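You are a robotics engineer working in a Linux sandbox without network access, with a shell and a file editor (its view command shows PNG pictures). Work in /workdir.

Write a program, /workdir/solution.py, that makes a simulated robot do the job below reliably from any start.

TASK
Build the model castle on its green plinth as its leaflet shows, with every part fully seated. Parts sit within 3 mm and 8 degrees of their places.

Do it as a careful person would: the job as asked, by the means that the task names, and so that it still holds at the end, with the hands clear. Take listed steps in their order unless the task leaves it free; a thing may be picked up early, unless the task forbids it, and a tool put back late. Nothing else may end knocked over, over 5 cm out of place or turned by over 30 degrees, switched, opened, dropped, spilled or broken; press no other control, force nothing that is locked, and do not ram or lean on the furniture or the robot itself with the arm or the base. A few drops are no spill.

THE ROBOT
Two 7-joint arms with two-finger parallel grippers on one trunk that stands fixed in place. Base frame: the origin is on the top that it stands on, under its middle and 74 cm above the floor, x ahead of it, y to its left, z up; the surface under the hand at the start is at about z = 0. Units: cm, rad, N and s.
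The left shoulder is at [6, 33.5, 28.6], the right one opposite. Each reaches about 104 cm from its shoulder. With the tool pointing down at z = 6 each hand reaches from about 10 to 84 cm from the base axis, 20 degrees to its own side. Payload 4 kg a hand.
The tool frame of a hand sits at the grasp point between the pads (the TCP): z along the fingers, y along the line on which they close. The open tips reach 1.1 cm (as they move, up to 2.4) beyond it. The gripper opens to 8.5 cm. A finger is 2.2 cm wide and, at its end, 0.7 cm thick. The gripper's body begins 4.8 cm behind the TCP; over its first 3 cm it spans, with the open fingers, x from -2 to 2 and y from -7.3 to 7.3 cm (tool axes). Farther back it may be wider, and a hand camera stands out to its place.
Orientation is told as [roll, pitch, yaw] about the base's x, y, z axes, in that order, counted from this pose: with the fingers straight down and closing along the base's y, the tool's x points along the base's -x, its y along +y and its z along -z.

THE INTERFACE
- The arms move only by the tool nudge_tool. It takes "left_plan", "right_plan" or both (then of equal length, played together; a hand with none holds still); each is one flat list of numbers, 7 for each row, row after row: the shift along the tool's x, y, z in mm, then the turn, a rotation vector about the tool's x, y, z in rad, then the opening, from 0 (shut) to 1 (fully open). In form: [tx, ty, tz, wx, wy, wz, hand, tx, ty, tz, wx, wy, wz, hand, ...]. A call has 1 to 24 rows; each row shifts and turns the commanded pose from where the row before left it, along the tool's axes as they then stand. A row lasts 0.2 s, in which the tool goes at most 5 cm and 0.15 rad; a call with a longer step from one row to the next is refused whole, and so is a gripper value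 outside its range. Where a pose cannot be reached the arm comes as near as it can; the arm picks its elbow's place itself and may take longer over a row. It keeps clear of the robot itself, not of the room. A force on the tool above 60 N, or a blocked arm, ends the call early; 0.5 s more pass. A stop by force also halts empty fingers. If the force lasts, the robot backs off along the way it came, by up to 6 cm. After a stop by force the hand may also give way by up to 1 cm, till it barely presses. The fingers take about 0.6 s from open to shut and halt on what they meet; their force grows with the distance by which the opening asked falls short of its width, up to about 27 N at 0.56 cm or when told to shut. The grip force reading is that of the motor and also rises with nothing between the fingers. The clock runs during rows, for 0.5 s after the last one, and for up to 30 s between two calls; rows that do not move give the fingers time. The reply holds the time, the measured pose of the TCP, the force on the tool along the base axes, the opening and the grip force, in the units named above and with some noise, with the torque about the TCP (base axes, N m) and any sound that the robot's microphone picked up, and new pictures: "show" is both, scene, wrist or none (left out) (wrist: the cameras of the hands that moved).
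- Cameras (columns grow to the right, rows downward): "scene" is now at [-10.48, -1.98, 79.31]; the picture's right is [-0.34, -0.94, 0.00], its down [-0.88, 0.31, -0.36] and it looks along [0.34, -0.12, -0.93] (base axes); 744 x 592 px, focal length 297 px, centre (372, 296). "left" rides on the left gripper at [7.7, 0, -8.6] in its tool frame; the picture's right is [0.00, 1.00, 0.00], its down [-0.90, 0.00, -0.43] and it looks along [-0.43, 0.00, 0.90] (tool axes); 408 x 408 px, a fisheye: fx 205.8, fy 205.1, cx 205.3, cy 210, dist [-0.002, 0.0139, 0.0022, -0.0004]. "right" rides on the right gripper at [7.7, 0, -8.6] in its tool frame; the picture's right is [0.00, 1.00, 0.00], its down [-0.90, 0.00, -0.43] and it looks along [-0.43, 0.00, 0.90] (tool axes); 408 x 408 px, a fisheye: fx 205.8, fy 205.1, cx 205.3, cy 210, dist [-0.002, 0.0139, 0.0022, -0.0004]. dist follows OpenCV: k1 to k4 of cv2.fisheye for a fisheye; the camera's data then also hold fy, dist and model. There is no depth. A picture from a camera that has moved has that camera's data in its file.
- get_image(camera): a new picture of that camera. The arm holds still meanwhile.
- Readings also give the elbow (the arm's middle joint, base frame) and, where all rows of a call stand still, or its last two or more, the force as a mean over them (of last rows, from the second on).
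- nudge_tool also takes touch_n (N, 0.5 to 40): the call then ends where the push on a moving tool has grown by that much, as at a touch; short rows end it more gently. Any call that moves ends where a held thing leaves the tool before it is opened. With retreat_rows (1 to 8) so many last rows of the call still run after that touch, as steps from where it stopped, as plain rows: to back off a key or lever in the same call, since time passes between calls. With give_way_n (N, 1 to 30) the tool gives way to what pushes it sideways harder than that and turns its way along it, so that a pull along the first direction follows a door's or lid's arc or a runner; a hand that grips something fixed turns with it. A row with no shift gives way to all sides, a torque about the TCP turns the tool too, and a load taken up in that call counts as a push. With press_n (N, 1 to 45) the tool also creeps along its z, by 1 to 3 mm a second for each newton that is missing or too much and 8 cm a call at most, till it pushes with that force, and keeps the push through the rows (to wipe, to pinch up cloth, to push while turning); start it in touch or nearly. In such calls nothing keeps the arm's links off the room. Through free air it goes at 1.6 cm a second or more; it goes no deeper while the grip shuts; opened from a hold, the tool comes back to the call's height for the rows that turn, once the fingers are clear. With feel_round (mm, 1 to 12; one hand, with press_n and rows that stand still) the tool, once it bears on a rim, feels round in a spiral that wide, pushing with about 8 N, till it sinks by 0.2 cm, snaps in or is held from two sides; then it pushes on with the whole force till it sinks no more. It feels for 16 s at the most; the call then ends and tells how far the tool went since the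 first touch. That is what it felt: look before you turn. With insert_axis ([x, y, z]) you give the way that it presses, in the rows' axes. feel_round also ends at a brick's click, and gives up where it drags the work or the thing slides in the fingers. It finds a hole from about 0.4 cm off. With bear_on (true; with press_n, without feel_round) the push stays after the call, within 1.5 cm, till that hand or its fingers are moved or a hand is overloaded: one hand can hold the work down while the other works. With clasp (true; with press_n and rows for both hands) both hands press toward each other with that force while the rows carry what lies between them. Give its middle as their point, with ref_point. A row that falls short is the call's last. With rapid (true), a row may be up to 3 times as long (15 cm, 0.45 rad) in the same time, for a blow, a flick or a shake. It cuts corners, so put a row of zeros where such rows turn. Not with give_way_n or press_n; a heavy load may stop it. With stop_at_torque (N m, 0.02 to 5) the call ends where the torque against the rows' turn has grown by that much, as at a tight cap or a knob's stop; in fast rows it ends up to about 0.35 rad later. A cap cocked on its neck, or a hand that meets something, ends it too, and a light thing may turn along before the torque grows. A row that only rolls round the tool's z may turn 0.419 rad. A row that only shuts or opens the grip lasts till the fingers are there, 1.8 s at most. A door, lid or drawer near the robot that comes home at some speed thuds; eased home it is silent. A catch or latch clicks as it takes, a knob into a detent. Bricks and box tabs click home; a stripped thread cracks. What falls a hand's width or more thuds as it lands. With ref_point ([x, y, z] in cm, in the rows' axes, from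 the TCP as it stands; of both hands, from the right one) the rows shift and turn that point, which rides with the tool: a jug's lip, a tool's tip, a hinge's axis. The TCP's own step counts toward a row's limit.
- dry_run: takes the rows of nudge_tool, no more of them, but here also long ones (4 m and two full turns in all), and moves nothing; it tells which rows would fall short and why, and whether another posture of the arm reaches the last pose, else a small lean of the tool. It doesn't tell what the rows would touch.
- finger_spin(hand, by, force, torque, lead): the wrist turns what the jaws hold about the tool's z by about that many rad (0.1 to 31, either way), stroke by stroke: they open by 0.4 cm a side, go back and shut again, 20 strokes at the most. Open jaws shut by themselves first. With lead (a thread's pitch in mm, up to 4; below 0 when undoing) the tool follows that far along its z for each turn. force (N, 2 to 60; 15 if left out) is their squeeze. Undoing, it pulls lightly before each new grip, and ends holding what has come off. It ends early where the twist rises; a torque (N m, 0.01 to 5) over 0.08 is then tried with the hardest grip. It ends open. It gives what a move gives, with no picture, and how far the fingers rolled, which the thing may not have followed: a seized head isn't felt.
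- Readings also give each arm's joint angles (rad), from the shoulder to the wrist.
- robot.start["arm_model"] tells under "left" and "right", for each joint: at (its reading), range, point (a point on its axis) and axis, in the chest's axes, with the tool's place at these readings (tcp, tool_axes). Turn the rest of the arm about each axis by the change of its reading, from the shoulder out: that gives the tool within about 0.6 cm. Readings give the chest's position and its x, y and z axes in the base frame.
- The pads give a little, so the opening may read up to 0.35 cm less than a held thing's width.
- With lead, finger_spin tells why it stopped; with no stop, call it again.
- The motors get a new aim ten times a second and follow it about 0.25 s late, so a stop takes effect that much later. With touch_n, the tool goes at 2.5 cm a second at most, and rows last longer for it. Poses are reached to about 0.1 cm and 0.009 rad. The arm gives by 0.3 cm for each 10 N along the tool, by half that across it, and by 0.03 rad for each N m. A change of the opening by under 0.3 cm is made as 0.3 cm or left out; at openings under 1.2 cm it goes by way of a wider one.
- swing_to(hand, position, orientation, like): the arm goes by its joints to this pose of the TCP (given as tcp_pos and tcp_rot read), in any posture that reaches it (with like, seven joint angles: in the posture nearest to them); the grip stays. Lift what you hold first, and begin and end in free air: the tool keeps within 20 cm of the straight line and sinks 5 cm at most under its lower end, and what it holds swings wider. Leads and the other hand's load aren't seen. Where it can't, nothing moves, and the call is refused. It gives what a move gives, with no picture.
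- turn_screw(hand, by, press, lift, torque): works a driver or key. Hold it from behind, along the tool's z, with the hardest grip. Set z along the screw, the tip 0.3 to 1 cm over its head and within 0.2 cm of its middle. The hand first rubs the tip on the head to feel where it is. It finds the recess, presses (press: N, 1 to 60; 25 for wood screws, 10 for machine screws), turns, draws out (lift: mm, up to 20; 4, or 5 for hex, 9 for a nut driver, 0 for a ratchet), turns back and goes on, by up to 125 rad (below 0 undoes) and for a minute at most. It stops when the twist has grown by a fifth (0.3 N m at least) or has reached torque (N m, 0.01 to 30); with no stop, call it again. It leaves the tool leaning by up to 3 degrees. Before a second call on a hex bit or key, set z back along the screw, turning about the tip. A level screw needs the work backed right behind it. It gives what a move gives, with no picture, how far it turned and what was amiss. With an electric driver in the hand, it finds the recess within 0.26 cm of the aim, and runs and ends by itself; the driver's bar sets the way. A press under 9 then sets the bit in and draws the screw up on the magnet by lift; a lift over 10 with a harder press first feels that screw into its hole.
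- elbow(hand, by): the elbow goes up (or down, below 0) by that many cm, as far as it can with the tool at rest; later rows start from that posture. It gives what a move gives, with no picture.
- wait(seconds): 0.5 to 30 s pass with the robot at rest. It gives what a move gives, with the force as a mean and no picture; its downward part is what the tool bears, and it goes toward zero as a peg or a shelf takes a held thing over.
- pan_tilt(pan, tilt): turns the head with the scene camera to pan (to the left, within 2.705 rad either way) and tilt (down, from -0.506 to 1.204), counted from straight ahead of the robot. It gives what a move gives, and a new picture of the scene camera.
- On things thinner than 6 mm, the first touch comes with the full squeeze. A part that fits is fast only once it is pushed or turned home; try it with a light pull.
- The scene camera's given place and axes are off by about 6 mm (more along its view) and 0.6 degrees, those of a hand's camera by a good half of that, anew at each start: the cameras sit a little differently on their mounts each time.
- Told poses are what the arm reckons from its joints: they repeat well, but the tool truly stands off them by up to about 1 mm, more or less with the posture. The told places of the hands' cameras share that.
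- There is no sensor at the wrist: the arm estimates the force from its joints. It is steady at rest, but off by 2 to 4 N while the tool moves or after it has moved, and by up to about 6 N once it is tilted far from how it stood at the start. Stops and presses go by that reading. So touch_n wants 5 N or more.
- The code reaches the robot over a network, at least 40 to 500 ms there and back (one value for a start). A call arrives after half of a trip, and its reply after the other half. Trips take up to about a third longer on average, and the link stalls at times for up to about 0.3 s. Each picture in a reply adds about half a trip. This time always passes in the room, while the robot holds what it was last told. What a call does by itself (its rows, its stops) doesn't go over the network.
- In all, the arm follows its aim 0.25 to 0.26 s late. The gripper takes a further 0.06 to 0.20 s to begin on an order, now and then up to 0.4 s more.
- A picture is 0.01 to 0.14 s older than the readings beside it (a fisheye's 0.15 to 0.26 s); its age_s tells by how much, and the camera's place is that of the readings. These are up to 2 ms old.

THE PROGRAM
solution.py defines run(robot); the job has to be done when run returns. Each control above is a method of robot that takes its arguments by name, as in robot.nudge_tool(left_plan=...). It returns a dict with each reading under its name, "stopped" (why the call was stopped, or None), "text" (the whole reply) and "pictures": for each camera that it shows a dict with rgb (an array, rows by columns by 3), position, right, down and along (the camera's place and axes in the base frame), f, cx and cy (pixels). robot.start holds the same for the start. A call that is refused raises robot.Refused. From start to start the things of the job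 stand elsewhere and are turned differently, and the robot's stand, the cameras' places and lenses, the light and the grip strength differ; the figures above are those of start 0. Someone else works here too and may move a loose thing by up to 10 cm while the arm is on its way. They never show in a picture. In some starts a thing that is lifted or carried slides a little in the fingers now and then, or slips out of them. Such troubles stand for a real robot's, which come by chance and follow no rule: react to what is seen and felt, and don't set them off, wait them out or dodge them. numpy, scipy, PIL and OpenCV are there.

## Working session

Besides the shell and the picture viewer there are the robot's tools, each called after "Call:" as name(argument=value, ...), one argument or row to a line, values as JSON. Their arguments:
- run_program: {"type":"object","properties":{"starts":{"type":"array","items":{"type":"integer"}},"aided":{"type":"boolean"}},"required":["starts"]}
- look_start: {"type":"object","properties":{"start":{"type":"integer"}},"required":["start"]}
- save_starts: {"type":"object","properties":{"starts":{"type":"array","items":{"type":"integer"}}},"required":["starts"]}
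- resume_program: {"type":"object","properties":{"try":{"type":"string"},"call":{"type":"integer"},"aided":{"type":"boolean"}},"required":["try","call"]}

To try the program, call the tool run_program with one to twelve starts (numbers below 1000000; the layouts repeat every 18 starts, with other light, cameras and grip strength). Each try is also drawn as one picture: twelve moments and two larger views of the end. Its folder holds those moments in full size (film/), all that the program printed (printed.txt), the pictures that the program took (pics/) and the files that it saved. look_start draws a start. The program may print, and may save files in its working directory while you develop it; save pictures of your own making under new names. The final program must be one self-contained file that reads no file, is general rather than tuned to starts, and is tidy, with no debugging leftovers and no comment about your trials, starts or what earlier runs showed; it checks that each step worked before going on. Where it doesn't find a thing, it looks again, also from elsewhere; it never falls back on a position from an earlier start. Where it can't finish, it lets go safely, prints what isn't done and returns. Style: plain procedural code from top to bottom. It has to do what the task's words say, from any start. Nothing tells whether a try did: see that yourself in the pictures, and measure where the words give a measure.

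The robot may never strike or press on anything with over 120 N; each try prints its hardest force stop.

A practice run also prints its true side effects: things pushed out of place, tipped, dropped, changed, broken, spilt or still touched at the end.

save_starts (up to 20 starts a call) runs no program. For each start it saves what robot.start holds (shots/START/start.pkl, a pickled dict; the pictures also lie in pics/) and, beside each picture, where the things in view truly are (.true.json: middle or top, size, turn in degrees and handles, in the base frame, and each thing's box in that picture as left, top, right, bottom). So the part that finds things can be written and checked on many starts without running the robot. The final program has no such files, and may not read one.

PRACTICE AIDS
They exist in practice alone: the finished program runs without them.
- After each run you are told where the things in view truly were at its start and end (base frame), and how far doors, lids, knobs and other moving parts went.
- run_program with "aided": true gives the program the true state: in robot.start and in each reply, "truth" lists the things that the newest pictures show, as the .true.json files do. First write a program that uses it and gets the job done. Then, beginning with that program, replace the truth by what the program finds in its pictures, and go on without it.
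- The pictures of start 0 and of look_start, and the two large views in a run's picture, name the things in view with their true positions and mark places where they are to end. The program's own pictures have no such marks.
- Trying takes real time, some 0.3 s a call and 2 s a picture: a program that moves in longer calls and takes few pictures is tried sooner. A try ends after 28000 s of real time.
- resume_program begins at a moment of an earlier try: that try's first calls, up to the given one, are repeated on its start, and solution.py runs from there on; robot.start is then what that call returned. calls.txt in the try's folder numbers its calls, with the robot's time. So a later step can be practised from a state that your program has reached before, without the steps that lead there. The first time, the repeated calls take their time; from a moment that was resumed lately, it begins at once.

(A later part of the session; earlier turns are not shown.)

Call:
run_program(
  starts=[327,328,331,334,336,339,340,341],
  aided=true,
)

```text
start 327: the program ran to its end; ended at 1741 s after 792 calls; force stops 0; side effects: none; picture: runs/038_start327/film.png
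truly, at the start (base frame, cm): long castle wall middle [51.4, -15.2, 0.6], turned -90.0 degrees; short castle wall middle [16.5, -4.2, 2.3], turned 103.0 degrees; short castle wall middle [33.9, -39.7, 0.6], turned -6.0 degrees; castle gate middle [41.0, 23.0, 4.2], turned -90.0 degrees; portcullis middle [32.5, -18.5, 4.6], turned -90.0 degrees; gatehouse top middle [50.7, 39.5, 1.3], turned 105.0 degrees; grey tower foot middle [40.8, 40.7, 2.8], turned -124.0 degrees; white turret middle [15.9, 29.0, 2.7], turned 23.0 degrees; blue turret roof middle [20.8, 39.1, 3.0], turned -54.0 degrees; grey tower foot middle [45.3, 10.3, 3.1], turned -105.0 degrees; white turret middle [18.4, 10.3, 3.1], turned -17.0 degrees; blue turret roof middle [31.5, 35.3, 3.0], turned -90.0 degrees; castle keep middle [23.3, -43.2, 2.0], turned 7.0 degrees; keep battlement middle [49.6, -31.2, 2.1], turned -157.0 degrees; red flag middle [41.5, -33.6, 3.5], turned -90.0 degrees; castle leaflet middle [63.4, 1.1, 13.3], turned -89.0 degrees
truly, at the end (base frame, cm): long castle wall middle [35.6, 1.5, 3.9], turned -90.0 degrees; short castle wall middle [32.0, 9.5, 3.9], turned 0.0 degrees; short castle wall middle [32.2, -6.4, 3.9], turned 0.0 degrees; castle gate middle [26.9, 1.5, 4.9], turned -90.0 degrees; portcullis middle [26.9, 1.5, 5.3], turned 90.0 degrees; gatehouse top middle [27.0, 1.5, 8.4], turned -90.0 degrees; grey tower foot middle [26.9, -6.4, 4.4], turned 32.0 degrees; white turret middle [26.9, -6.4, 8.0], turned 105.0 degrees; blue turret roof middle [26.9, -6.4, 11.5], turned 68.0 degrees; grey tower foot middle [26.9, 9.5, 4.4], turned -136.0 degrees; white turret middle [26.9, 9.6, 8.0], turned -106.0 degrees; blue turret roof middle [26.9, 9.5, 11.5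], turned -91.0 degrees; castle keep middle [31.7, 1.5, 5.7], turned -90.0 degrees; keep battlement middle [31.8, 1.6, 10.4], turned 180.0 degrees; red flag middle [31.8, 0.5, 12.9], turned -89.0 degrees
short wall: the short wall has slipped out of the right hand
long wall: the long wall does not go in
long wall: the long wall has slid in the left hand
The castle is built.
built 15 calls 792 real 1893

start 328: the program ran to its end; ended at 1339 s after 642 calls; force stops 0; side effects: none; picture: runs/038_start328/film.png
truly, at the start (base frame, cm): long castle wall middle [42.3, -8.3, 3.2], turned -153.0 degrees; short castle wall middle [15.9, 11.8, 2.8], turned 3.0 degrees; short castle wall middle [38.4, -18.0, 3.2], turned -149.0 degrees; castle gate middle [41.0, 33.0, 4.2], turned -90.0 degrees; portcullis middle [32.5, -8.5, 4.6], turned -90.0 degrees; gatehouse top middle [32.2, 37.0, 2.5], turned -42.0 degrees; grey tower foot middle [18.7, 27.3, 3.1], turned -51.0 degrees; white turret middle [21.3, 37.5, 3.1], turned -144.0 degrees; blue turret roof middle [24.4, 49.4, 3.0], turned 82.0 degrees; grey tower foot middle [43.2, 17.8, 3.1], turned 129.0 degrees; white turret middle [48.5, 40.7, 3.1], turned -55.0 degrees; blue turret roof middle [33.0, 49.3, 3.0], turned 67.0 degrees; castle keep middle [24.2, -25.5, 5.0], turned 165.0 degrees; keep battlement middle [47.6, -20.2, 2.3], turned -21.0 degrees; red flag middle [41.5, -23.6, 3.5], turned -90.0 degrees; castle plinth middle [30.5, 11.5, 2.0], turned -90.0 degrees
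truly, at the end (base frame, cm): long castle wall middle [35.6, 11.5, 3.9], turned 90.0 degrees; short castle wall middle [32.0, 3.5, 3.9], turned 0.0 degrees; short castle wall middle [32.1, 19.5, 3.9], turned -180.0 degrees; castle gate middle [26.9, 11.5, 4.9], turned 90.0 degrees; portcullis middle [27.0, 11.5, 5.3], turned 90.0 degrees; gatehouse top middle [26.9, 11.6, 8.4], turned 90.0 degrees; grey tower foot middle [26.9, 3.5, 4.4], turned -88.0 degrees; white turret middle [26.8, 19.5, 8.0], turned 36.0 degrees; blue turret roof middle [27.0, 3.4, 11.5], turned 68.0 degrees; grey tower foot middle [26.9, 19.5, 4.4], turned 38.0 degrees; white turret middle [26.9, 3.4, 8.0], turned -143.0 degrees; blue turret roof middle [26.8, 19.5, 11.5], turned -23.0 degrees; castle keep middle [31.7, 11.5, 5.7], turned -90.0 degrees; keep battlement middle [31.6, 11.6, 10.4], turned -90.0 degrees; red flag middle [31.6, 10.5, 12.9], turned -91.0 degrees
gatehouse top: the left hand did not get hold of the gatehouse top
The castle is built.
built 15 calls 642 real 1404

start 331: the program ran to its end; ended at 1686 s after 759 calls; force stops 0; side effects: none; picture: runs/038_start331/film.png
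truly, at the start (base frame, cm): long castle wall middle [36.5, -10.0, 3.2], turned -90.0 degrees; short castle wall middle [15.7, -10.1, 3.2], turned -121.0 degrees; short castle wall middle [19.2, -30.1, 0.6], turned 4.0 degrees; castle gate middle [36.0, 33.0, 4.2], turned -90.0 degrees; portcullis middle [27.5, -8.5, 4.6], turned -90.0 degrees; gatehouse top middle [17.2, 50.5, 2.3], turned 116.0 degrees; grey tower foot middle [10.7, 15.0, 2.6], turned -87.0 degrees; white turret middle [4.4, 6.3, 2.2], turned -135.0 degrees; blue turret roof middle [42.6, 38.6, 3.0], turned -101.0 degrees; grey tower foot middle [27.1, 27.3, 3.1], turned 81.0 degrees; white turret middle [31.8, 47.6, 3.1], turned -48.0 degrees; blue turret roof middle [23.5, 50.6, 2.8], turned 85.0 degrees; castle keep middle [40.2, -32.4, 2.0], turned 176.0 degrees; keep battlement middle [45.5, -19.5, 2.0], turned -152.0 degrees; red flag middle [36.5, -23.5, 3.5], turned -90.0 degrees; castle leaflet middle [57.2, 7.9, 13.3], turned -87.0 degrees
truly, at the end (base frame, cm): long castle wall middle [30.7, 11.6, 3.9], turned 90.0 degrees; short castle wall middle [27.2, 19.6, 3.9], turned -180.0 degrees; short castle wall middle [27.1, 3.6, 3.9], turned 180.0 degrees; castle gate middle [21.9, 11.5, 4.9], turned -90.0 degrees; portcullis middle [21.9, 11.5, 5.3], turned 90.0 degrees; gatehouse top middle [21.9, 11.6, 8.4], turned 91.0 degrees; grey tower foot middle [22.0, 3.6, 4.4], turned -168.0 degrees; white turret middle [21.9, 19.6, 8.0], turned -81.0 degrees; blue turret roof middle [22.0, 19.6, 11.5], turned 7.0 degrees; grey tower foot middle [21.9, 19.5, 4.4], turned -51.0 degrees; white turret middle [22.0, 3.6, 8.0], turned -143.0 degrees; blue turret roof middle [22.0, 3.6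, 11.5], turned -167.0 degrees; castle keep middle [26.8, 11.5, 5.7], turned 180.0 degrees; keep battlement middle [26.8, 11.6, 10.4], turned 180.0 degrees; red flag middle [26.7, 10.5, 12.9], turned -90.0 degrees
gatehouse top: the gatehouse top has slipped out of the left hand
roof: the roof has slipped out of the left hand
The castle is built.
built 15 calls 759 real 1809

start 334: the program ran to its end; ended at 1501 s after 688 calls; force stops 0; side effects: none; picture: runs/038_start334/film.png
truly, at the start (base frame, cm): long castle wall middle [45.0, -17.4, 3.2], turned -84.0 degrees; short castle wall middle [27.4, -36.5, 3.2], turned 157.0 degrees; short castle wall middle [18.6, -12.8, 3.2], turned 123.0 degrees; castle gate middle [41.0, 13.0, 4.2], turned -90.0 degrees; portcullis middle [32.5, -28.5, 4.6], turned -90.0 degrees; gatehouse top middle [51.8, 13.4, 1.3], turned -90.0 degrees; grey tower foot middle [16.0, 29.6, 2.6], turned -65.0 degrees; white turret middle [50.3, 24.5, 2.8], turned 56.0 degrees; blue turret roof middle [20.5, 22.1, 3.0], turned -4.0 degrees; grey tower foot middle [34.2, 7.2, 3.1], turned -172.0 degrees; white turret middle [18.4, 12.3, 3.1], turned -2.0 degrees; blue turret roof middle [16.9, -0.5, 2.8], turned 27.0 degrees; castle keep middle [12.4, -40.2, 2.0], turned -150.0 degrees; keep battlement middle [35.9, -36.2, 2.3], turned 151.0 degrees; red flag middle [41.5, -43.5, 3.5], turned -90.0 degrees; castle leaflet middle [62.9, -12.8, 13.3], turned -92.0 degrees
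truly, at the end (base frame, cm): long castle wall middle [35.6, -8.4, 3.9], turned 90.0 degrees; short castle wall middle [32.1, -16.5, 3.9], turned -180.0 degrees; short castle wall middle [32.1, -0.5, 3.9], turned 0.0 degrees; castle gate middle [26.9, -8.5, 4.9], turned 90.0 degrees; portcullis middle [26.9, -8.5, 5.3], turned 90.0 degrees; gatehouse top middle [27.0, -8.5, 8.4], turned 90.0 degrees; grey tower foot middle [26.9, -16.4, 4.4], turned 17.0 degrees; white turret middle [26.8, -16.4, 8.0], turned -157.0 degrees; blue turret roof middle [26.9, -0.3, 11.5], turned -96.0 degrees; grey tower foot middle [26.9, -0.4, 4.4], turned 14.0 degrees; white turret middle [26.9, -0.4, 8.0], turned -93.0 degrees; blue turret roof middle [26.9, -16.4, 11.5], turned 150.0 degrees; castle keep middle [31.7, -8.4, 5.7], turned 0.0 degrees; keep battlement middle [31.8, -8.4, 10.4], turned 90.0 degrees; red flag middle [31.7, -9.5, 12.9], turned -90.0 degrees
tower foot: the tower foot is not where it was seen
turret: the turret does not go in
The castle is built.
built 15 calls 688 real 1610

start 336: the program ran to its end; ended at 1525 s after 707 calls; force stops 0; side effects: none; picture: runs/038_start336/film.png
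truly, at the start (base frame, cm): long castle wall middle [37.6, -17.8, 3.2], turned -107.0 degrees; short castle wall middle [15.3, -6.1, 3.2], turned 75.0 degrees; short castle wall middle [17.7, -24.1, 3.2], turned -10.0 degrees; castle gate middle [36.0, 18.0, 4.2], turned -90.0 degrees; portcullis middle [27.5, -23.5, 4.6], turned -90.0 degrees; gatehouse top middle [46.8, 24.4, 1.3], turned -104.0 degrees; grey tower foot middle [35.8, 31.7, 3.1], turned -64.0 degrees; white turret middle [13.8, 21.9, 3.1], turned -124.0 degrees; blue turret roof middle [11.7, 9.9, 2.7], turned 118.0 degrees; grey tower foot middle [43.1, 13.9, 3.1], turned -174.0 degrees; white turret middle [26.5, 22.5, 3.1], turned -90.0 degrees; blue turret roof middle [19.3, 35.6, 2.8], turned -80.0 degrees; castle keep middle [21.6, -31.6, 5.0], turned -99.0 degrees; keep battlement middle [30.7, -35.7, 2.3], turned -69.0 degrees; red flag middle [36.5, -38.6, 3.5], turned -90.0 degrees; castle leaflet middle [58.2, -6.1, 13.3], turned -88.0 degrees
truly, at the end (base frame, cm): long castle wall middle [30.6, -3.5, 3.9], turned 90.0 degrees; short castle wall middle [27.1, -11.5, 3.9], turned 0.0 degrees; short castle wall middle [27.1, 4.5, 3.9], turned 180.0 degrees; castle gate middle [21.9, -3.5, 4.9], turned -90.0 degrees; portcullis middle [21.8, -3.5, 5.3], turned -90.0 degrees; gatehouse top middle [21.9, -3.5, 8.4], turned 90.0 degrees; grey tower foot middle [21.9, -11.5, 4.4], turned 162.0 degrees; white turret middle [21.9, 4.5, 8.0], turned 141.0 degrees; blue turret roof middle [21.9, 4.6, 11.5], turned 9.0 degrees; grey tower foot middle [21.9, 4.6, 4.4], turned 159.0 degrees; white turret middle [21.8, -11.5, 8.0], turned 180.0 degrees; blue turret roof middle [21.8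, -11.5, 11.5], turned -1.0 degrees; castle keep middle [26.7, -3.5, 5.7], turned 0.0 degrees; keep battlement middle [26.8, -3.5, 10.4], turned 0.0 degrees; red flag middle [26.8, -4.6, 12.9], turned -89.0 degrees
short wall: the short wall has slid in the left hand
portcullis: the portcullis has slipped out of the left hand
The castle is built.
built 15 calls 707 real 1614

start 339: the program ran to its end; ended at 1429 s after 628 calls; force stops 0; side effects: none; picture: runs/038_start339/film.png
truly, at the start (base frame, cm): long castle wall middle [42.5, -6.5, 3.2], turned -32.0 degrees; short castle wall middle [14.7, -26.6, 0.6], turned 108.0 degrees; short castle wall middle [26.3, -10.5, 3.2], turned 85.0 degrees; castle gate middle [41.0, 33.0, 4.2], turned -90.0 degrees; portcullis middle [32.5, -8.5, 4.6], turned -90.0 degrees; gatehouse top middle [48.2, 38.6, 2.5], turned -119.0 degrees; grey tower foot middle [46.8, 46.6, 3.1], turned -28.0 degrees; white turret middle [19.6, 36.5, 3.1], turned 167.0 degrees; blue turret roof middle [20.2, 45.1, 3.0], turned 23.0 degrees; grey tower foot middle [31.5, 29.5, 3.1], turned -90.0 degrees; white turret middle [35.2, 36.5, 3.1], turned -123.0 degrees; blue turret roof middle [34.8, 46.4, 3.0], turned 9.0 degrees; castle keep middle [46.7, -19.4, 5.0], turned 164.0 degrees; keep battlement middle [17.2, -10.7, 2.1], turned 60.0 degrees; red flag middle [41.5, -23.6, 3.5], turned -90.0 degrees; castle plinth middle [30.5, 11.5, 2.0], turned -90.0 degrees
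truly, at the end (base frame, cm): long castle wall middle [35.6, 11.5, 3.9], turned 90.0 degrees; short castle wall middle [32.2, 3.5, 3.9], turned 0.0 degrees; short castle wall middle [32.1, 19.5, 3.9], turned 0.0 degrees; castle gate middle [26.9, 11.5, 4.9], turned -90.0 degrees; portcullis middle [26.9, 11.5, 5.3], turned 90.0 degrees; gatehouse top middle [26.9, 11.5, 8.4], turned 90.0 degrees; grey tower foot middle [26.9, 3.5, 4.4], turned -2.0 degrees; white turret middle [26.9, 3.5, 8.0], turned 3.0 degrees; blue turret roof middle [26.9, 3.5, 11.5], turned -158.0 degrees; grey tower foot middle [26.9, 19.5, 4.4], turned 111.0 degrees; white turret middle [26.9, 19.6, 8.0], turned 144.0 degrees; blue turret roof middle [26.9, 19.6, 11.5], turned -81.0 degrees; castle keep middle [31.7, 11.5, 5.7], turned -180.0 degrees; keep battlement middle [31.7, 11.5, 10.4], turned -90.0 degrees; red flag middle [31.7, 10.4, 12.9], turned -91.0 degrees
tower foot: the tower foot is not where it was seen
The castle is built.
built 15 calls 628 real 1472

start 340: the program ran to its end; ended at 1231 s after 617 calls; force stops 0; side effects: none; picture: runs/038_start340/film.png
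truly, at the start (base frame, cm): long castle wall middle [46.5, 0.5, 3.2], turned 110.0 degrees; short castle wall middle [14.4, -12.4, 0.6], turned -69.0 degrees; short castle wall middle [25.8, -34.9, 3.2], turned 156.0 degrees; castle gate middle [41.0, 23.0, 4.2], turned -90.0 degrees; portcullis middle [32.5, -18.5, 4.6], turned -90.0 degrees; gatehouse top middle [21.1, 38.3, 2.5], turned 99.0 degrees; grey tower foot middle [19.3, 17.5, 3.1], turned -47.0 degrees; white turret middle [38.3, 37.9, 3.1], turned 51.0 degrees; blue turret roof middle [50.9, 27.8, 2.6], turned 148.0 degrees; grey tower foot middle [31.5, 19.5, 3.1], turned -90.0 degrees; white turret middle [25.3, 28.7, 3.1], turned -98.0 degrees; blue turret roof middle [47.0, 36.4, 3.0], turned -116.0 degrees; castle keep middle [44.4, -24.8, 5.0], turned 3.0 degrees; keep battlement middle [34.7, -32.2, 2.3], turned 88.0 degrees; red flag middle [41.5, -33.5, 3.5], turned -90.0 degrees; castle plinth middle [30.5, 1.5, 2.0], turned -90.0 degrees
truly, at the end (base frame, cm): long castle wall middle [35.7, 1.5, 3.9], turned 90.0 degrees; short castle wall middle [32.2, -6.5, 3.9], turned -180.0 degrees; short castle wall middle [32.2, 9.5, 3.9], turned 180.0 degrees; castle gate middle [27.0, 1.5, 4.9], turned -90.0 degrees; portcullis middle [27.0, 1.6, 5.3], turned -90.0 degrees; gatehouse top middle [27.0, 1.6, 8.4], turned -90.0 degrees; grey tower foot middle [27.0, 9.5, 4.4], turned 177.0 degrees; white turret middle [27.0, -6.5, 8.0], turned -39.0 degrees; blue turret roof middle [26.9, -6.5, 11.5], turned 60.0 degrees; grey tower foot middle [26.9, -6.5, 4.4], turned 156.0 degrees; white turret middle [27.0, 9.5, 8.0], turned -158.0 degrees; blue turret roof middle [27.0, 9.6, 11.5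], turned 154.0 degrees; castle keep middle [31.7, 1.5, 5.7], turned -180.0 degrees; keep battlement middle [31.7, 1.6, 10.4], turned 90.0 degrees; red flag middle [31.7, 0.5, 12.9], turned -90.0 degrees
the long wall is not in its seat
The castle is built.
built 15 calls 617 real 1332

start 341: the program ran to its end; ended at 1324 s after 665 calls; force stops 0; side effects: none; picture: runs/038_start341/film.png
truly, at the start (base frame, cm): long castle wall middle [44.9, -10.6, 3.2], turned -66.0 degrees; short castle wall middle [37.8, -26.2, 3.2], turned -63.0 degrees; short castle wall middle [37.3, -17.2, 3.2], turned 87.0 degrees; castle gate middle [41.0, 33.0, 4.2], turned -90.0 degrees; portcullis middle [32.5, -8.5, 4.6], turned -90.0 degrees; gatehouse top middle [49.5, 41.7, 2.4], turned -178.0 degrees; grey tower foot middle [18.8, 25.5, 3.1], turned 84.0 degrees; white turret middle [23.8, 34.0, 3.1], turned -90.0 degrees; blue turret roof middle [18.4, 49.5, 2.7], turned -73.0 degrees; grey tower foot middle [46.0, 16.6, 3.1], turned -112.0 degrees; white turret middle [35.0, 37.7, 3.1], turned -7.0 degrees; blue turret roof middle [45.4, 50.6, 2.8], turned 50.0 degrees; castle keep middle [20.5, -24.8, 5.0], turned -142.0 degrees; keep battlement middle [26.6, -17.8, 2.3], turned 110.0 degrees; red flag middle [41.5, -23.5, 3.5], turned -90.0 degrees; castle leaflet middle [62.6, 7.6, 13.3], turned -90.0 degrees
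truly, at the end (base frame, cm): long castle wall middle [35.6, 11.5, 3.9], turned 90.0 degrees; short castle wall middle [32.1, 3.6, 3.9], turned -180.0 degrees; short castle wall middle [32.1, 19.5, 3.9], turned 0.0 degrees; castle gate middle [26.9, 11.6, 4.9], turned 90.0 degrees; portcullis middle [26.8, 11.6, 5.3], turned -90.0 degrees; gatehouse top middle [26.9, 11.6, 8.4], turned 90.0 degrees; grey tower foot middle [26.9, 3.6, 4.4], turned 21.0 degrees; white turret middle [26.9, 19.6, 8.0], turned -180.0 degrees; blue turret roof middle [26.9, 3.6, 11.5], turned 23.0 degrees; grey tower foot middle [26.9, 19.5, 4.4], turned 142.0 degrees; white turret middle [26.9, 3.6, 8.0], turned -98.0 degrees; blue turret roof middle [26.9, 19.6, 11.5], turned 64.0 degrees; castle keep middle [31.8, 11.5, 5.7], turned -90.0 degrees; keep battlement middle [31.8, 11.5, 10.4], turned 90.0 degrees; red flag middle [31.8, 10.4, 12.9], turned -90.0 degrees
short wall: the short wall has slipped out of the right hand
The castle is built.
built 15 calls 665 real 1416
```

```bash
cd /workdir && cat solution.py && cat scen.json && n=$(grep -n UNSEATED runs/038_start340/dbg.txt | head -1 | cut -d: -f1) && sed -n "$((n-22)),$((n+22))p" runs/038_start340/dbg.txt | cut -c1-175
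```

```text
import sys; sys.path.insert(0,'/workdir')
from devrun import run
{}
 189  447 | seat 1 1 0.53 0.60 0.25 0.31 0.47 0 T[0.03 0.09 -0.02] yaw-0 tilt 0/0 <ov9>
 189  447 | STEP 2 long wall
 193  452 | elbow left [0.80 0.93 0.57 0.99 -0.47 1.66 0.71]
 196  456 | recheck long wall 0.72 0.70 0.52 [-0.024 0.033 -0.058] T[-0.02 0.04 0.06] yaw-0 tilt 1/0
 196  457 | inspected long wall 3 0.70 0.52 [-0.04 0.02 -0.06] T[-0.05 0.06 0.00] yaw-0 tilt 0/0
 196  457 | pick left place 1.20 0.22 0.60 0.00 0.00
 197  459 | elbow left [-0.30 0.63 -0.50 2.14 -1.01 0.47 1.84]
 200  462 | before grip 0.66 0.33 [0.08 -0.10 0.00] T[0.03 -0.04 0.00] yaw-0 tilt 0/0 <ov10>
 203  466 | closed 0.05 False 1.19 1.20 (0.90 1.30 -0.50)
 204  468 | action place
 207  479 | hold long wall 0.46 0.52 1.28 [-0.08 0.04 -0.01] T[-0.01 0.12 -0.03] yaw-0 tilt 0/0 <ov11>
 207  479 | plinth 0.70 [-0.001 -0.035 0.012] -1.58 
 210  485 | hold long wall 0.32 0.56 3.25 [0.057 0.045 -0.001] T[0.06 0.24 -0.10] yaw-0 tilt 0/1 <ov12>
 210  485 | plinth 0.75 [0.024 -0.007 0.015] 0.85 
 212  490 | touch 0 [0.05 0.04 0.49] (0.20 -0.20 -0.60) True T[0.07 0.23 -0.49] yaw-0 tilt 0/1
 213  492 | pressed 0.24 (-0.40 2.00 9.90) T[-0.03 0.33 -0.29] yaw-0 tilt 0/2
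 216  496 | elbow left [1.31 0.64 0.75 1.88 -0.58 0.85 -1.84]
 224  508 | elbow left [1.29 0.65 -0.61 1.85 0.92 1.40 2.81]
 228  515 | plinth 0.54 [-0.02 0.06 0.02] 0.15 
 228  515 | seat 2 4 0.40 0.50 0.42 0.66 0.45 0 T[0.05 0.40 -0.28] yaw-0 tilt 0/2 <ov13>
 228  515 | elbow left [1.71 0.71 0.71 1.45 -0.05 1.42 -0.46]
 237  527 | seat 2 8 0.42 0.52 0.41 0.66 0.46 0 T[0.05 0.40 -0.28] yaw-0 tilt 0/2 <ov14>
 237  527 | UNSEATED 2
 243  534 | recheck long wall 0.70 0.68 0.55 [-0.02 -0.08 0.06] T[0.12 0.07 -0.03] yaw+0 tilt 2/2
 243  534 | inspected long wall 3 0.68 0.55 [-0.02 -0.08 0.06] T[0.10 -0.00 0.04] yaw+0 tilt 2/2
 243  535 | pick left place 1.20 0.22 0.60 0.00 0.04
 244  536 | elbow left [-0.18 0.46 -0.80 2.10 -0.15 0.56 -0.48]
 247  539 | before grip 0.57 0.29 [0.08 0.08 0.00] T[0.18 0.08 0.04] yaw-0 tilt 3/2 <ov15>
 250  542 | closed 0.07 False 1.19 1.20 (-1.40 0.70 1.80)
 251  545 | action place
 254  555 | hold long wall 0.60 0.60 0.13 [-0.045 0.036 -0.002] T[-0.05 0.09 0.06] yaw-0 tilt 0/0 <ov16>
 254  555 | plinth 0.72 [0.09 -0.12 -0.01] 1.27 
 257  560 | hold long wall 0.56 0.56 0.07 [-0.07 0.02 0.00] T[0.02 0.06 -0.02] yaw+0 tilt 0/0 <ov17>
 257  560 | plinth 0.77 [-0.06 0.03 0.00] 0.24 
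 259  566 | touch 0 [0.006 -0.014 0.033] (-0.30 0.50 -0.40) True T[-0.03 0.01 0.02] yaw-0 tilt 0/0
 262  569 | seat 2 1 0.60 0.62 0.09 0.15 0.57 0 T[-0.03 0.01 0.02] yaw-0 tilt 0/0 <ov18>
 262  569 | STEP 3 keep
 269  583 | elbow right [-0.44 0.97 -0.54 1.23 0.05 1.56 1.48]
 272  586 | recheck keep 0.58 0.58 0.38 [-0.01 0.05 0.09] T[-0.05 0.04 0.05] yaw-0 tilt 0/0
 272  586 | recheck portcullis 0.51 0.66 0.41 [0.04 -0.08 0.09] T[-0.01 0.08 -0.02] yaw-2 tilt 1/0
 272  586 | recheck battlement 0.60 0.53 0.34 [0.09 0.08 0.08] T[-0.06 -0.00 -0.00] yaw+1 tilt 0/0
 272  586 | recheck flag 0.67 0.79 0.40 [0.00 0.01 0.22] T[-0.05 0.06 -0.05] yaw+1 tilt 3/2
 272  588 | inspected keep 3 0.56 0.37 [-0.011 0.017 -0.046] T[-0.06 0.05 0.00] yaw-0 tilt 0/0
 272  588 | pick right place 4.00 0.26 0.60 0.00 0.00
 275  593 | before grip 0.52 0.26 [-0.07 0.01 0.00] T[-0.14 0.06 0.00] yaw-0 tilt 0/0 <ov19>
```

```bash
cd /workdir && for s in 327 328 334 336; do echo == $s; grep -n -B5 "TROUBLE" runs/038_start$s/dbg.txt | grep -v "elbow\|plinth\|^--" | cut -c1-170 | head -24; done
```

```text
== 327
30- 156  408 | inspected short wall 3 0.69 0.48 [-0.05 0.01 -0.09] T[-0.16 -0.00 0.00] yaw+0 tilt 90/90
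31- 156  409 | pick right hand over 5.10 0.52 0.60 1.31 0.26
32- 160  417 | before grip 0.49 0.25 [0.07 -0.08 0.00] T[-0.09 -0.08 0.00] yaw+0 tilt 90/90 <ov5>
33- 163  420 | closed 0.07 False 5.12 5.10 (1.30 -1.20 1.40)
34- 164  422 | action hand over
35: 166  427 | TROUBLE the short wall has slipped out of the right hand
101- 306  735 | pressed 0.59 (1.40 1.10 12.10) T[0.04 -0.00 0.01] yaw+0 tilt 0/0
102- 308  738 | hold long wall 0.45 0.60 5.10 [0.041 0.016 -0.001] T[-0.03 0.00 0.66] yaw-0 tilt 0/0 <ov20>
104- 310  743 | touch 3 [-0.00 -0.03 0.61] (2.30 -0.40 -1.20) True T[0.04 0.01 0.01] yaw+0 tilt 0/0
105- 311  746 | pressed 0.61 (0.00 2.80 12.00) T[0.04 0.01 0.01] yaw+0 tilt 0/0
106: 313  752 | TROUBLE the long wall does not go in
109- 316  756 | hold long wall 0.48 0.63 4.98 [0.006 0.008 -0.002] T[-0.03 -0.03 0.59] yaw+0 tilt 1/1 <ov21>
111- 324  793 | measured 0.67 0.61 0.36 T[0.02 0.00 0.60] yaw-0 tilt 0/1 T[0.00 0.11 0.07] yaw-1 tilt 1/1 <ov22>
112- 324  793 | SLID 0.67
113- 326  805 | aside True 39
114: 326  805 | TROUBLE the long wall has slid in the left hand
== 328
122- 312  740 | recheck roof 0.80 0.82 0.53 [0.04 -0.00 -0.13] T[0.04 0.03 0.01] yaw+0 tilt 1/0
123- 312  742 | inspected gatehouse top 3 0.61 0.39 [0.01 -0.01 -0.09] T[0.07 -0.01 -0.05] yaw+0 tilt 0/0
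124- 312  743 | pick left place 2.60 0.42 0.60 0.00 0.00
125- 317  753 | before grip 0.48 0.27 [-0.00 0.08 0.00] T[0.07 0.07 -0.05] yaw+0 tilt 0/0 <ov27>
126- 320  757 | closed 0.02 False 0.00 2.60 (1.10 0.40 -0.90)
127: 322  758 | TROUBLE the left hand did not get hold of the gatehouse top
== 334
164- 407 1006 | recheck tower foot 0.66 0.72 0.50 [-0.07 -0.02 -0.05] T[0.05 0.05 -0.00] yaw+0 tilt 0/0
165- 407 1006 | recheck turret 0.71 0.69 0.46 [0.05 0.01 -0.10] T[-0.04 0.01 0.07] yaw+0 tilt 18/18
166- 407 1007 | inspected tower foot 3 0.72 0.50 [-0.059 -0.051 0.000] T[-0.01 0.00 0.00] yaw+0 tilt 0/0
167- 407 1009 | pick left place 4.40 0.33 0.60 0.00 0.00
168- 411 1018 | before grip 0.08 0.04 [0.07 -0.10 0.00] T[2.35 -9.10 0.00] yaw+0 tilt 0/0 <ov40>
169: 411 1018 | TROUBLE the tower foot is not where it was seen
228- 521 1229 | base 0.49 [-0.015 -0.010 0.001]
229- 524 1235 | hold turret 0.39 0.53 1.26 [-0.015 0.031 -0.004] T[0.05 -0.03 0.01] yaw+0 tilt 0/1 <ov57>
231- 524 1235 | base 0.41 [-0.034 -0.019 0.000]
232- 526 1240 | touch 0 [-0.06 -0.04 1.85] (-1.70 0.20 1.40) True T[0.11 0.04 -1.85] yaw+0 tilt 0/1
233: 527 1243 | TROUBLE the turret does not go in
== 336
25- 149  423 | hold short wall 0.32 0.54 8.66 [-0.012 0.026 -0.000] T[-0.01 -0.04 0.90] yaw-0 tilt 0/1 <ov2>
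27- 154  439 | measured 1.06 0.53 0.30 T[-0.04 -0.06 0.90] yaw+0 tilt 0/1 T[0.08 -0.01 -0.10] yaw-0 tilt 1/1 <ov3>
28- 154  439 | SLID 1.06
29- 154  439 | aside True 0
30: 154  439 | TROUBLE the short wall has slid in the left hand
121- 315  733 | pick left place 0.40 0.49 0.60 0.00 0.00
123- 319  737 | before grip 0.45 0.23 [-0.10 -0.12 -0.00] T[-0.12 -0.06 -0.05] yaw-0 tilt 0/0 <ov25>
124- 322  741 | closed 0.04 False 0.40 0.40 (-0.80 1.10 0.30)
125- 323  743 | action place
126: 325  753 | TROUBLE the portcullis has slipped out of the left hand
```

```bash
cd /workdir && sed -n 127,140p runs/038_start328/dbg.txt | grep -v "seat \|elbow" | cut -c1-170; cat src/20_edges.py src/50_looking.py
```

```text
 322  758 | TROUBLE the left hand did not get hold of the gatehouse top
 334  776 | plinth 0.49 [0.08 0.04 -0.03] 2.22 
 335  784 | swing right [0.82 0.14 0.31 1.86 -0.05 1.14 0.06] [0.55 0.15 0.00 1.85 0.00 1.14 0.00]
 350  808 | recheck turret 0.73 0.68 0.45 [-0.04 -0.00 -0.17] T[0.05 0.02 0.04] yaw+0 tilt 0/0
 350  808 | recheck roof 0.82 1.00 0.71 [0.07 0.01 0.05] T[0.07 0.04 -0.06] yaw+0 tilt 0/0
 350  808 | recheck roof 0.80 0.79 0.52 [-0.01 0.07 -0.24] T[0.04 0.03 0.01] yaw+0 tilt 1/0
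 350  811 | search 1 ((gatehouse top 0.65 [40.14 38.98 2.39] T[0.14 0.08 -0.11] yaw+0 tilt 1/0))
# ---------------------------------------------------------------- fitting shapes to pictures

def make_view(picture, camera):
    """A picture with its camera's told pose."""
    told = frame(picture["right"], picture["down"], picture["along"], picture["position"])
    told[:3, :3] = Rotation.from_matrix(told[:3, :3]).as_matrix()
    return Record(rgb=np.asarray(picture["rgb"]), told=told, camera=camera, dist=picture.get("dist"),
                  focal=np.array([picture["f"], picture.get("fy", picture["f"])]),
                  centre=np.array([picture["cx"], picture["cy"]]), blockers=[],
                  smooth=cv2.GaussianBlur(np.asarray(picture["rgb"], np.float32), (0, 0), 0.6))


def camera_pose(view):
    return view.told @ S.mount[view.camera]


def project(view, points):
    """The pixels at which a view shows points."""
    local = apply(inv(camera_pose(view)), points)
    if view.dist is None:
        return local[..., :2] / np.maximum(local[..., 2:], 1e-3) * view.focal + view.centre
    off = np.hypot(local[..., 0], local[..., 1]) + 1e-9
    angle = np.arctan2(off, local[..., 2])
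    bent = angle * np.polyval([*view.dist[::-1], 1], np.minimum(angle, 1.6) ** 2)
    return local[..., :2] * (bent / off)[..., None] * view.focal + view.centre


def sample(image, pixels):
    """The image's values at pixels, which may lie between its own."""
    flat = pixels.reshape(-1, 2).astype(np.float32)
    rows = np.resize(flat, (len(flat) // 1024 + 1, 1024, 2))
    values = cv2.remap(image, rows, None, cv2.INTER_LINEAR, borderMode=cv2.BORDER_REPLICATE)
    return values.reshape(-1, *image.shape[2:])[:len(flat)].reshape(pixels.shape[:-1] + image.shape[2:])


def colours_at(view, points):
    return sample(view.smooth, project(view, points))


def in_picture(view, pixels, margin=4):
    size = np.array(view.rgb.shape[1::-1])
    within = ((pixels > margin) & (pixels < size - margin)).all(-1)
    return within if view.dist is None else within & (norm(pixels - view.centre) < 226 - margin)


def crossing(box, points, eye):
    """Where the lines from points to the eye enter and leave a box, as shares of their length."""
    way = eye - points
    reach = (box.T[:, None] - points) / np.where(abs(way) < 1e-9, 1e-9, way)
    return np.maximum(reach.min(0).max(-1), 0), np.minimum(reach.max(0).min(-1), 1)


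def behind(shape, points, eye):
    """Which points (in the shape's frame) the shape hides from the eye."""
    enter, leave = crossing(shape.bounds, points, eye)
    hidden = enter < leave
    if hidden.any():
        start, way = points[hidden], eye - points[hidden]
        count = int(((leave - enter)[hidden] * norm(way)).max() / 0.15) + 2
        shares = np.linspace(enter[hidden], leave[hidden], count)[..., None]
        cells = ((start + way * shares - shape.bounds[:, 0]) / VOXEL + 1).astype(int)
        cells = np.clip(cells, 0, np.array(shape.voxels.shape) - 1)
        hidden[hidden] = shape.voxels[cells[..., 0], cells[..., 1], cells[..., 2]].any(0)
    return hidden


def outline(shape, eye):
    """The edges and round sides that an eye (in the shape's frame) sees: points and directions."""
    points, along, out = shape.edges
    if len(shape.sides):
        z, radius, slope = np.tile(shape.sides, (2, 1)).T
        cosine = (radius + slope * (eye[2] - z)) / (np.hypot(*eye[:2]) + 1e-9)
        angle = np.arctan2(eye[1], eye[0]) + np.arccos(np.clip(cosine, -1, 1)) * np.repeat([1, -1], len(z) // 2)
        radial = np.c_[np.cos(angle), np.sin(angle), 0 * angle]
        rim = abs(cosine) < 1
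        points = np.vstack([points, (radial * radius[:, None] + UP * z[:, None])[rim]])
        along = np.vstack([along, unit(radial * slope[:, None] + UP)[rim]])
        out = np.vstack([out, unit(radial - UP * slope[:, None])[rim]])
    seen = ~behind(shape, points + 0.11 * out, eye)
    return points[seen], along[seen], out[seen]


def unblocked(view, points, others=()):
    """Which points the view shows, in spite of the hands and of other things (shape, pose)."""
    eye = camera_pose(view)[:3, 3]
    clear = in_picture(view, project(view, points))
    for boxes, pose in view.blockers:
        local, local_eye = apply(inv(pose), points), apply(inv(pose), eye)
        for box in boxes:
            enter, leave = crossing(box, local, local_eye)
            clear &= enter >= leave
    for shape, pose in others:
        clear[clear] = ~behind(shape, apply(inv(pose), points[clear]), apply(inv(pose), eye))
    return clear


def seen_edges(view, shape, pose, others=()):
    points, along, out = outline(shape, apply(inv(pose), camera_pose(view)[:3, 3]))
    clear = unblocked(view, apply(pose, points + 0.11 * out), others)
    return points[clear], along[clear], out[clear]


def redness(rgb):
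    return np.minimum(rgb @ np.float32([1, -2, 1]), rgb @ np.float32([2, -2, 0])).clip(0)


def match_edges(view, pose, edges, reach, red=False):
    """Looks across each edge for the picture's nearest strong edge, up to reach pixels away.

    For a red thing, only an edge counts that is red on its inner side.
    Gives the points, how each moves across its edge in the picture when it moves in space
    (pixels per cm), the offset of what was found (pixels) and the weight of that find.
    """
    points = apply(pose, edges[0])
    pixels = project(view, points)
    rates = np.stack([project(view, points + axis) - pixels for axis in np.eye(3) * 0.01], 1) * 100
    along = np.einsum("ni,nij->nj", edges[1] @ pose[:3, :3].T, rates)
    length, along = norm(along), unit(along)
    across = along[:, ::-1] * (1, -1)
    offsets = np.arange(-reach - 1, reach + 1.1, 0.5)
    spots = pixels[:, None] + across[:, None] * offsets[:, None]
    profile = sum(sample(view.smooth, spots + along[:, None] * k) for k in (-1, 0, 1)) / 3
    rates = np.einsum("nij,nj->ni", rates, across)
    slope = norm(profile[:, 2:] - profile[:, :-2])
    if red:
        level, outward = np.maximum(redness(profile), 6), np.sign((edges[2] @ pose[:3, :3].T * rates).sum(1))
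        slope = 3 * np.maximum((level[:, :-2] - level[:, 2:]) * outward[:, None], 0)
    slope = slope / (norm(profile[:, 1:-1]) + 90)
    left, middle, right = slope[:, :-2], slope[:, 1:-1], slope[:, 2:]
    places = offsets[2:-2] + 0.25 * (right - left) / np.maximum(2 * middle - left - right, 1e-6)
    peaks = ((middle > left) & (middle >= right)) * middle / (middle + 0.03) / (1 + (offsets[2:-2] / reach * 1.5) ** 2)
    best = np.arange(len(points)), peaks.argmax(1)
    weight = (peaks[best] > 0) * middle[best] ** 2 / (middle[best] ** 2 + 0.02 ** 2) * np.minimum(length / 8, 1)
    return points, rates, np.where(weight > 0, places[best], 0), weight


def twist_rows(points, rates, origin):
    return np.hstack([rates, np.cross(points - origin, rates)])


def robust(offsets, scale):
    return 1 / (1 + (offsets / scale) ** 2) ** 2


def solve(rows, offsets, weights, spread, pull, scale):
    """A robust least-squares step; spread and pull are the prior's widths and where its middle lies."""
    step = np.zeros(rows.shape[1])
    for k in range(4):
        weighted = rows.T * weights * robust(offsets - rows @ step, scale * (1 if k else 2))
        stiffness = weighted @ rows + np.diag(np.asarray(spread) ** -2.0)
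        step = np.linalg.solve(stiffness, weighted @ offsets + pull * np.asarray(spread) ** -2.0)
    return step


def fit_pose(shape, pose, views, spread, reaches, others=(), prior=None, axes=np.eye(3)):
    """Fits a shape's pose to the edges in views.

    spread is how far it may shift and turn from the prior along the axes (columns). The result's
    support is the share of its edges that the pictures confirm.
    """
    prior = pose if prior is None else prior
    both = np.kron(np.eye(2), axes)
    support, edges = 0.0, None
    for k, reach in enumerate(reaches):
        if k % 2 == 0:
            edges = [seen_edges(view, shape, pose, others) for view in views]
        found = [match_edges(view, pose, e, reach, shape.colour == "red") for view, e in zip(views, edges) if len(e[0])]
        if not found:
            break
        points, rates, offsets, weights = (np.concatenate(a) for a in zip(*found))
        middle = apply(pose, shape.middle)
        rows = twist_rows(points, rates, middle) @ both
        pull = np.r_[apply(prior, shape.middle) - middle, rotvec(prior @ inv(pose))] @ both
        step = solve(rows, offsets, weights, spread, pull, max(reach / 3, 0.7))
        support = (weights * robust(offsets - rows @ step, 1.2)).sum() / (len(weights) + 10)
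        step = both @ step
        pose = shift(*middle + step[:3]) @ turn(*step[3:]) @ shift(*-middle) @ pose
    return Record(pose=pose, support=support)


def best_supported(shape, starts, *details):
    """The best of the fits from several poses."""
    return max((fit_pose(shape, start, *details) for start in starts), key=lambda fit: fit.support)


def calibrate(views, reaches=(9, 9, 5, 5, 3, 2, 2)):
    """Finds the plinth's exact pose and how each camera really sits on its mount."""
    cameras = list(S.mount)
    spread = np.r_[3, 3, 0.03, 0.001, 0.001, 0.1, np.tile([0.3, 0.3, 0.5, 0.008, 0.008, 0.008], len(cameras)),
                   np.tile([0.04] * 3 + [0.001] * 3, len(views))]
    for reach in reaches:
        rows, offsets, weights = [], [], []
        for k, view in enumerate(views):
            points, along, _ = seen_edges(view, PLINTH, S.plinth)
            top = abs(points[:, 2]) < 0.01
            if top.sum() < 30:
                continue
            points, rates, offset, weight = match_edges(view, S.plinth, (points[top], along[top]), reach)
            camera = camera_pose(view)
            by_camera = -twist_rows(apply(inv(camera), points), rates @ camera[:3, :3], 0)
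            row = np.zeros((len(points), 1 + len(cameras) + len(views), 6))
            row[:, 0] = twist_rows(points, rates, S.plinth[:3, 3])
            row[:, 1 + cameras.index(view.camera)] = row[:, 1 + len(cameras) + k] = by_camera
            rows.append(row.reshape(len(points), -1))
            offsets.append(offset)
            weights.append(weight)
        pull = np.zeros((1 + len(cameras) + len(views), 6))
        pull[0, 2:5] = PLINTH_TOP - S.plinth[2, 3], *swing(S.plinth[:3, 2], UP)[:2]
        pull[1:1 + len(cameras)] = [-np.r_[S.mount[c][:3, 3], rotvec(S.mount[c])] for c in cameras]
        rows, offsets, weights = np.vstack(rows), np.concatenate(offsets), np.concatenate(weights)
        step = solve(rows, offsets, weights, spread, pull.ravel(), max(reach / 3, 0.7)).reshape(-1, 6)
        S.plinth = shift(*step[0, :3]) @ turned(S.plinth, step[0, 3:])
        for camera, change in zip(cameras, step[1:]):
            S.mount[camera] = S.mount[camera] @ shift(*change[:3]) @ turn(*change[3:])


# ---------------------------------------------------------------- looking

CLEAR_VIEW = 0.23  # from the tool's z to the middle of what a hand's camera sees beside the fingers
FIXED_BOXES = np.array([[(2, 10), (29, 37), (0, 33)], [(2, 10), (-37, -29), (0, 33)],
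                        [(-12, 8.5), (-2.6, 2.6), (5, 10.5)], [(-4, 4), (-4, 4), (0, 5)]])


def arm_blockers(hand, own_camera):
    """An arm as boxes that block a camera's view."""
    boxes = hand_boxes(opening(hand))
    points = arm_pose(hand, joints_of(hand))[1]
    ends = [points[1], points[3], points[5], apply(tool(hand), [0, 0, -19])]
    links = [(np.array([[(-4.5, 4.5), (-4.5, 4.5), (-4, norm(b - a) + 4)]]), shift(*a) @ turn(*swing(UP, unit(b - a))))
             for a, b in zip(ends, ends[1:])]
    return [(boxes[:9], tool(hand)), links[0]] if own_camera else [(boxes, tool(hand)), *links]


def photograph(camera):
    """A new view, which knows what of the robot stood in its way."""
    view = make_view(S.robot.get_image(camera=camera)["pictures"][camera], camera)
    view.blockers = [(FIXED_BOXES, np.eye(4))] + [b for hand in HANDS for b in arm_blockers(hand, hand == camera)]
    return view


def overview(pans):
    """Views of the head camera."""
    views = []
    for pan in pans:
        order("pan_tilt", pan=pan, tilt=1.2)
        views.append(photograph("scene"))
    return views


def look_from(hand, eye, target, rolls=np.arange(12) * np.pi / 6):
    """Takes a hand's camera to eye, turned to target; gives its view, or None if it can't get there."""
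    raise_elbow(hand)
    aim = turn(*swing(-UP, unit(target - eye)))
    goals = [aim @ pointing_down((0, 0, 0), roll) @ turn(y=CLEAR_VIEW) for roll in rolls]
    goals = [shift(*eye - apply(goal, S.camera_place[hand])) @ goal for goal in goals]
    points, boxes = obstacles(hand), hand_boxes(opening(hand))
    tree = cKDTree(points)
    for goal in sorted(goals, key=lambda goal: norm(rotvec(inv(S.command[hand]) @ goal))):
        if min(box_gap(boxes, goal, points), ground_gap(boxes, goal)) > 2.9 and reach(hand, goal, tree):
            start, path = S.command[hand], find_route(hand, goal)
            if path and play(hand, path):
                view = photograph(hand)
                view.way_back = [start, *path][-2::-1]
                return view
    return None


def find_plinth(views):
    """The plinth's rough pose: where its outline best fits the green in the views; None if nowhere."""
    spots = np.stack(np.meshgrid(np.arange(0, 70, 0.4), np.arange(-55, 55, 0.4), PLINTH_TOP, indexing="ij"), -1)
    flat = spots.reshape(-1, 3)
    seen = np.array([unblocked(view, flat) for view in views])
    green = np.array([tints(colours_at(view, flat))[:, 1] > 0.25 for view in views])
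    votes = (((green - 0.5) * seen).sum(0) / (seen.sum(0) + 0.1)).reshape(spots.shape[:2])
    around = np.stack(np.meshgrid(*[np.arange(-42, 43) * 0.4] * 2, 0, indexing="ij"), -1)[:, :, 0]
    best = Record(score=0.3, pose=None)
    for yaw in np.arange(-0.6, 0.61, 0.03) - np.pi / 2:
        beyond = (abs(apply(turn(z=-yaw), around)[..., :2]) - PLINTH.bounds[:2, 1]).max(-1)
        pattern = np.where(beyond < 0, 1.0, np.where(beyond < 2, -1.0, 0.0))
        scores = cv2.filter2D(votes, -1, pattern).ravel() * 2 / abs(pattern).sum()
        if scores.max() > best.score:
            best = Record(score=scores.max(), pose=shift(*flat[scores.argmax()]) @ turn(z=yaw))
    return best.pose


def find_leaflet(views):
    """The leaflet's pose; it leans on its stand somewhere behind the board."""
    spread, from_head = (2, 2, 0.003, 0.0003, 0.0003, 0.05), [view for view in views if view.camera == "scene"]
    leaning = S.plinth @ shift(z=LEAFLET_FOOT - PLINTH_TOP) @ turn(x=-LEAFLET_LEAN)
    starts = [shift(*S.plinth[:3, :2] @ (u, v)) @ leaning for u in np.arange(-9, 10, 3) for v in (20, 23, 26)]
    rough = best_supported(LEAFLET, starts, from_head, spread, (10, 10, 6, 4)).pose
    starts = [shift(x) @ rough for x in (-1.5, -0.7, 0, 0.7)]
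    return best_supported(LEAFLET, starts, views, spread, (8, 5, 4, 3, 2)).pose


def on_table(u, v, z):
    """A point given to the right of the table's middle, behind it and over it."""
    return apply(S.table, (u, v, z - PLINTH_TOP))


def view_plinth(hand):
    """Views of the plinth from three sides."""
    views = [look_from(hand, on_table(7 * np.sin(roll), -6 * np.cos(roll), 23), S.plinth[:3, 3], (roll,))
             for roll in SIDE[hand] * np.array([0.3, 1.7, 3.1])]
    return [view for view in views if view]


def view_table(offset=0.0, height=26.0):
    """Views from a grid over the table, each from the hand that can get there."""
    across, back = np.arange(-49, 50, 14) + offset, np.arange(-24, 25, 12) + offset / 2
    spots = [on_table(u, v, 0) for k, u in enumerate(across) for v in back[::1 if k % 2 else -1]]
    views = []
    for hand, reach_over, slant in (("left", 0, 0), ("right", 30, 0), ("right", 0, 1), ("left", 30, 0), ("left", 0, 1)):
        park(OTHER[hand])
        for spot in [p for p in spots if SIDE[hand] * p[1] > -reach_over]:
            away = spot - (6, SIDE[hand] * 33, 0)
            if slant and norm(away) > 25:
                continue
            eye = spot + UP * height + slant * 14 * unit(away + (8, 0, 0))
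            view = look_from(hand, eye, spot)
            if view:
                views.append(view)
                spots = [p for p in spots if p is not spot]
    return views
```

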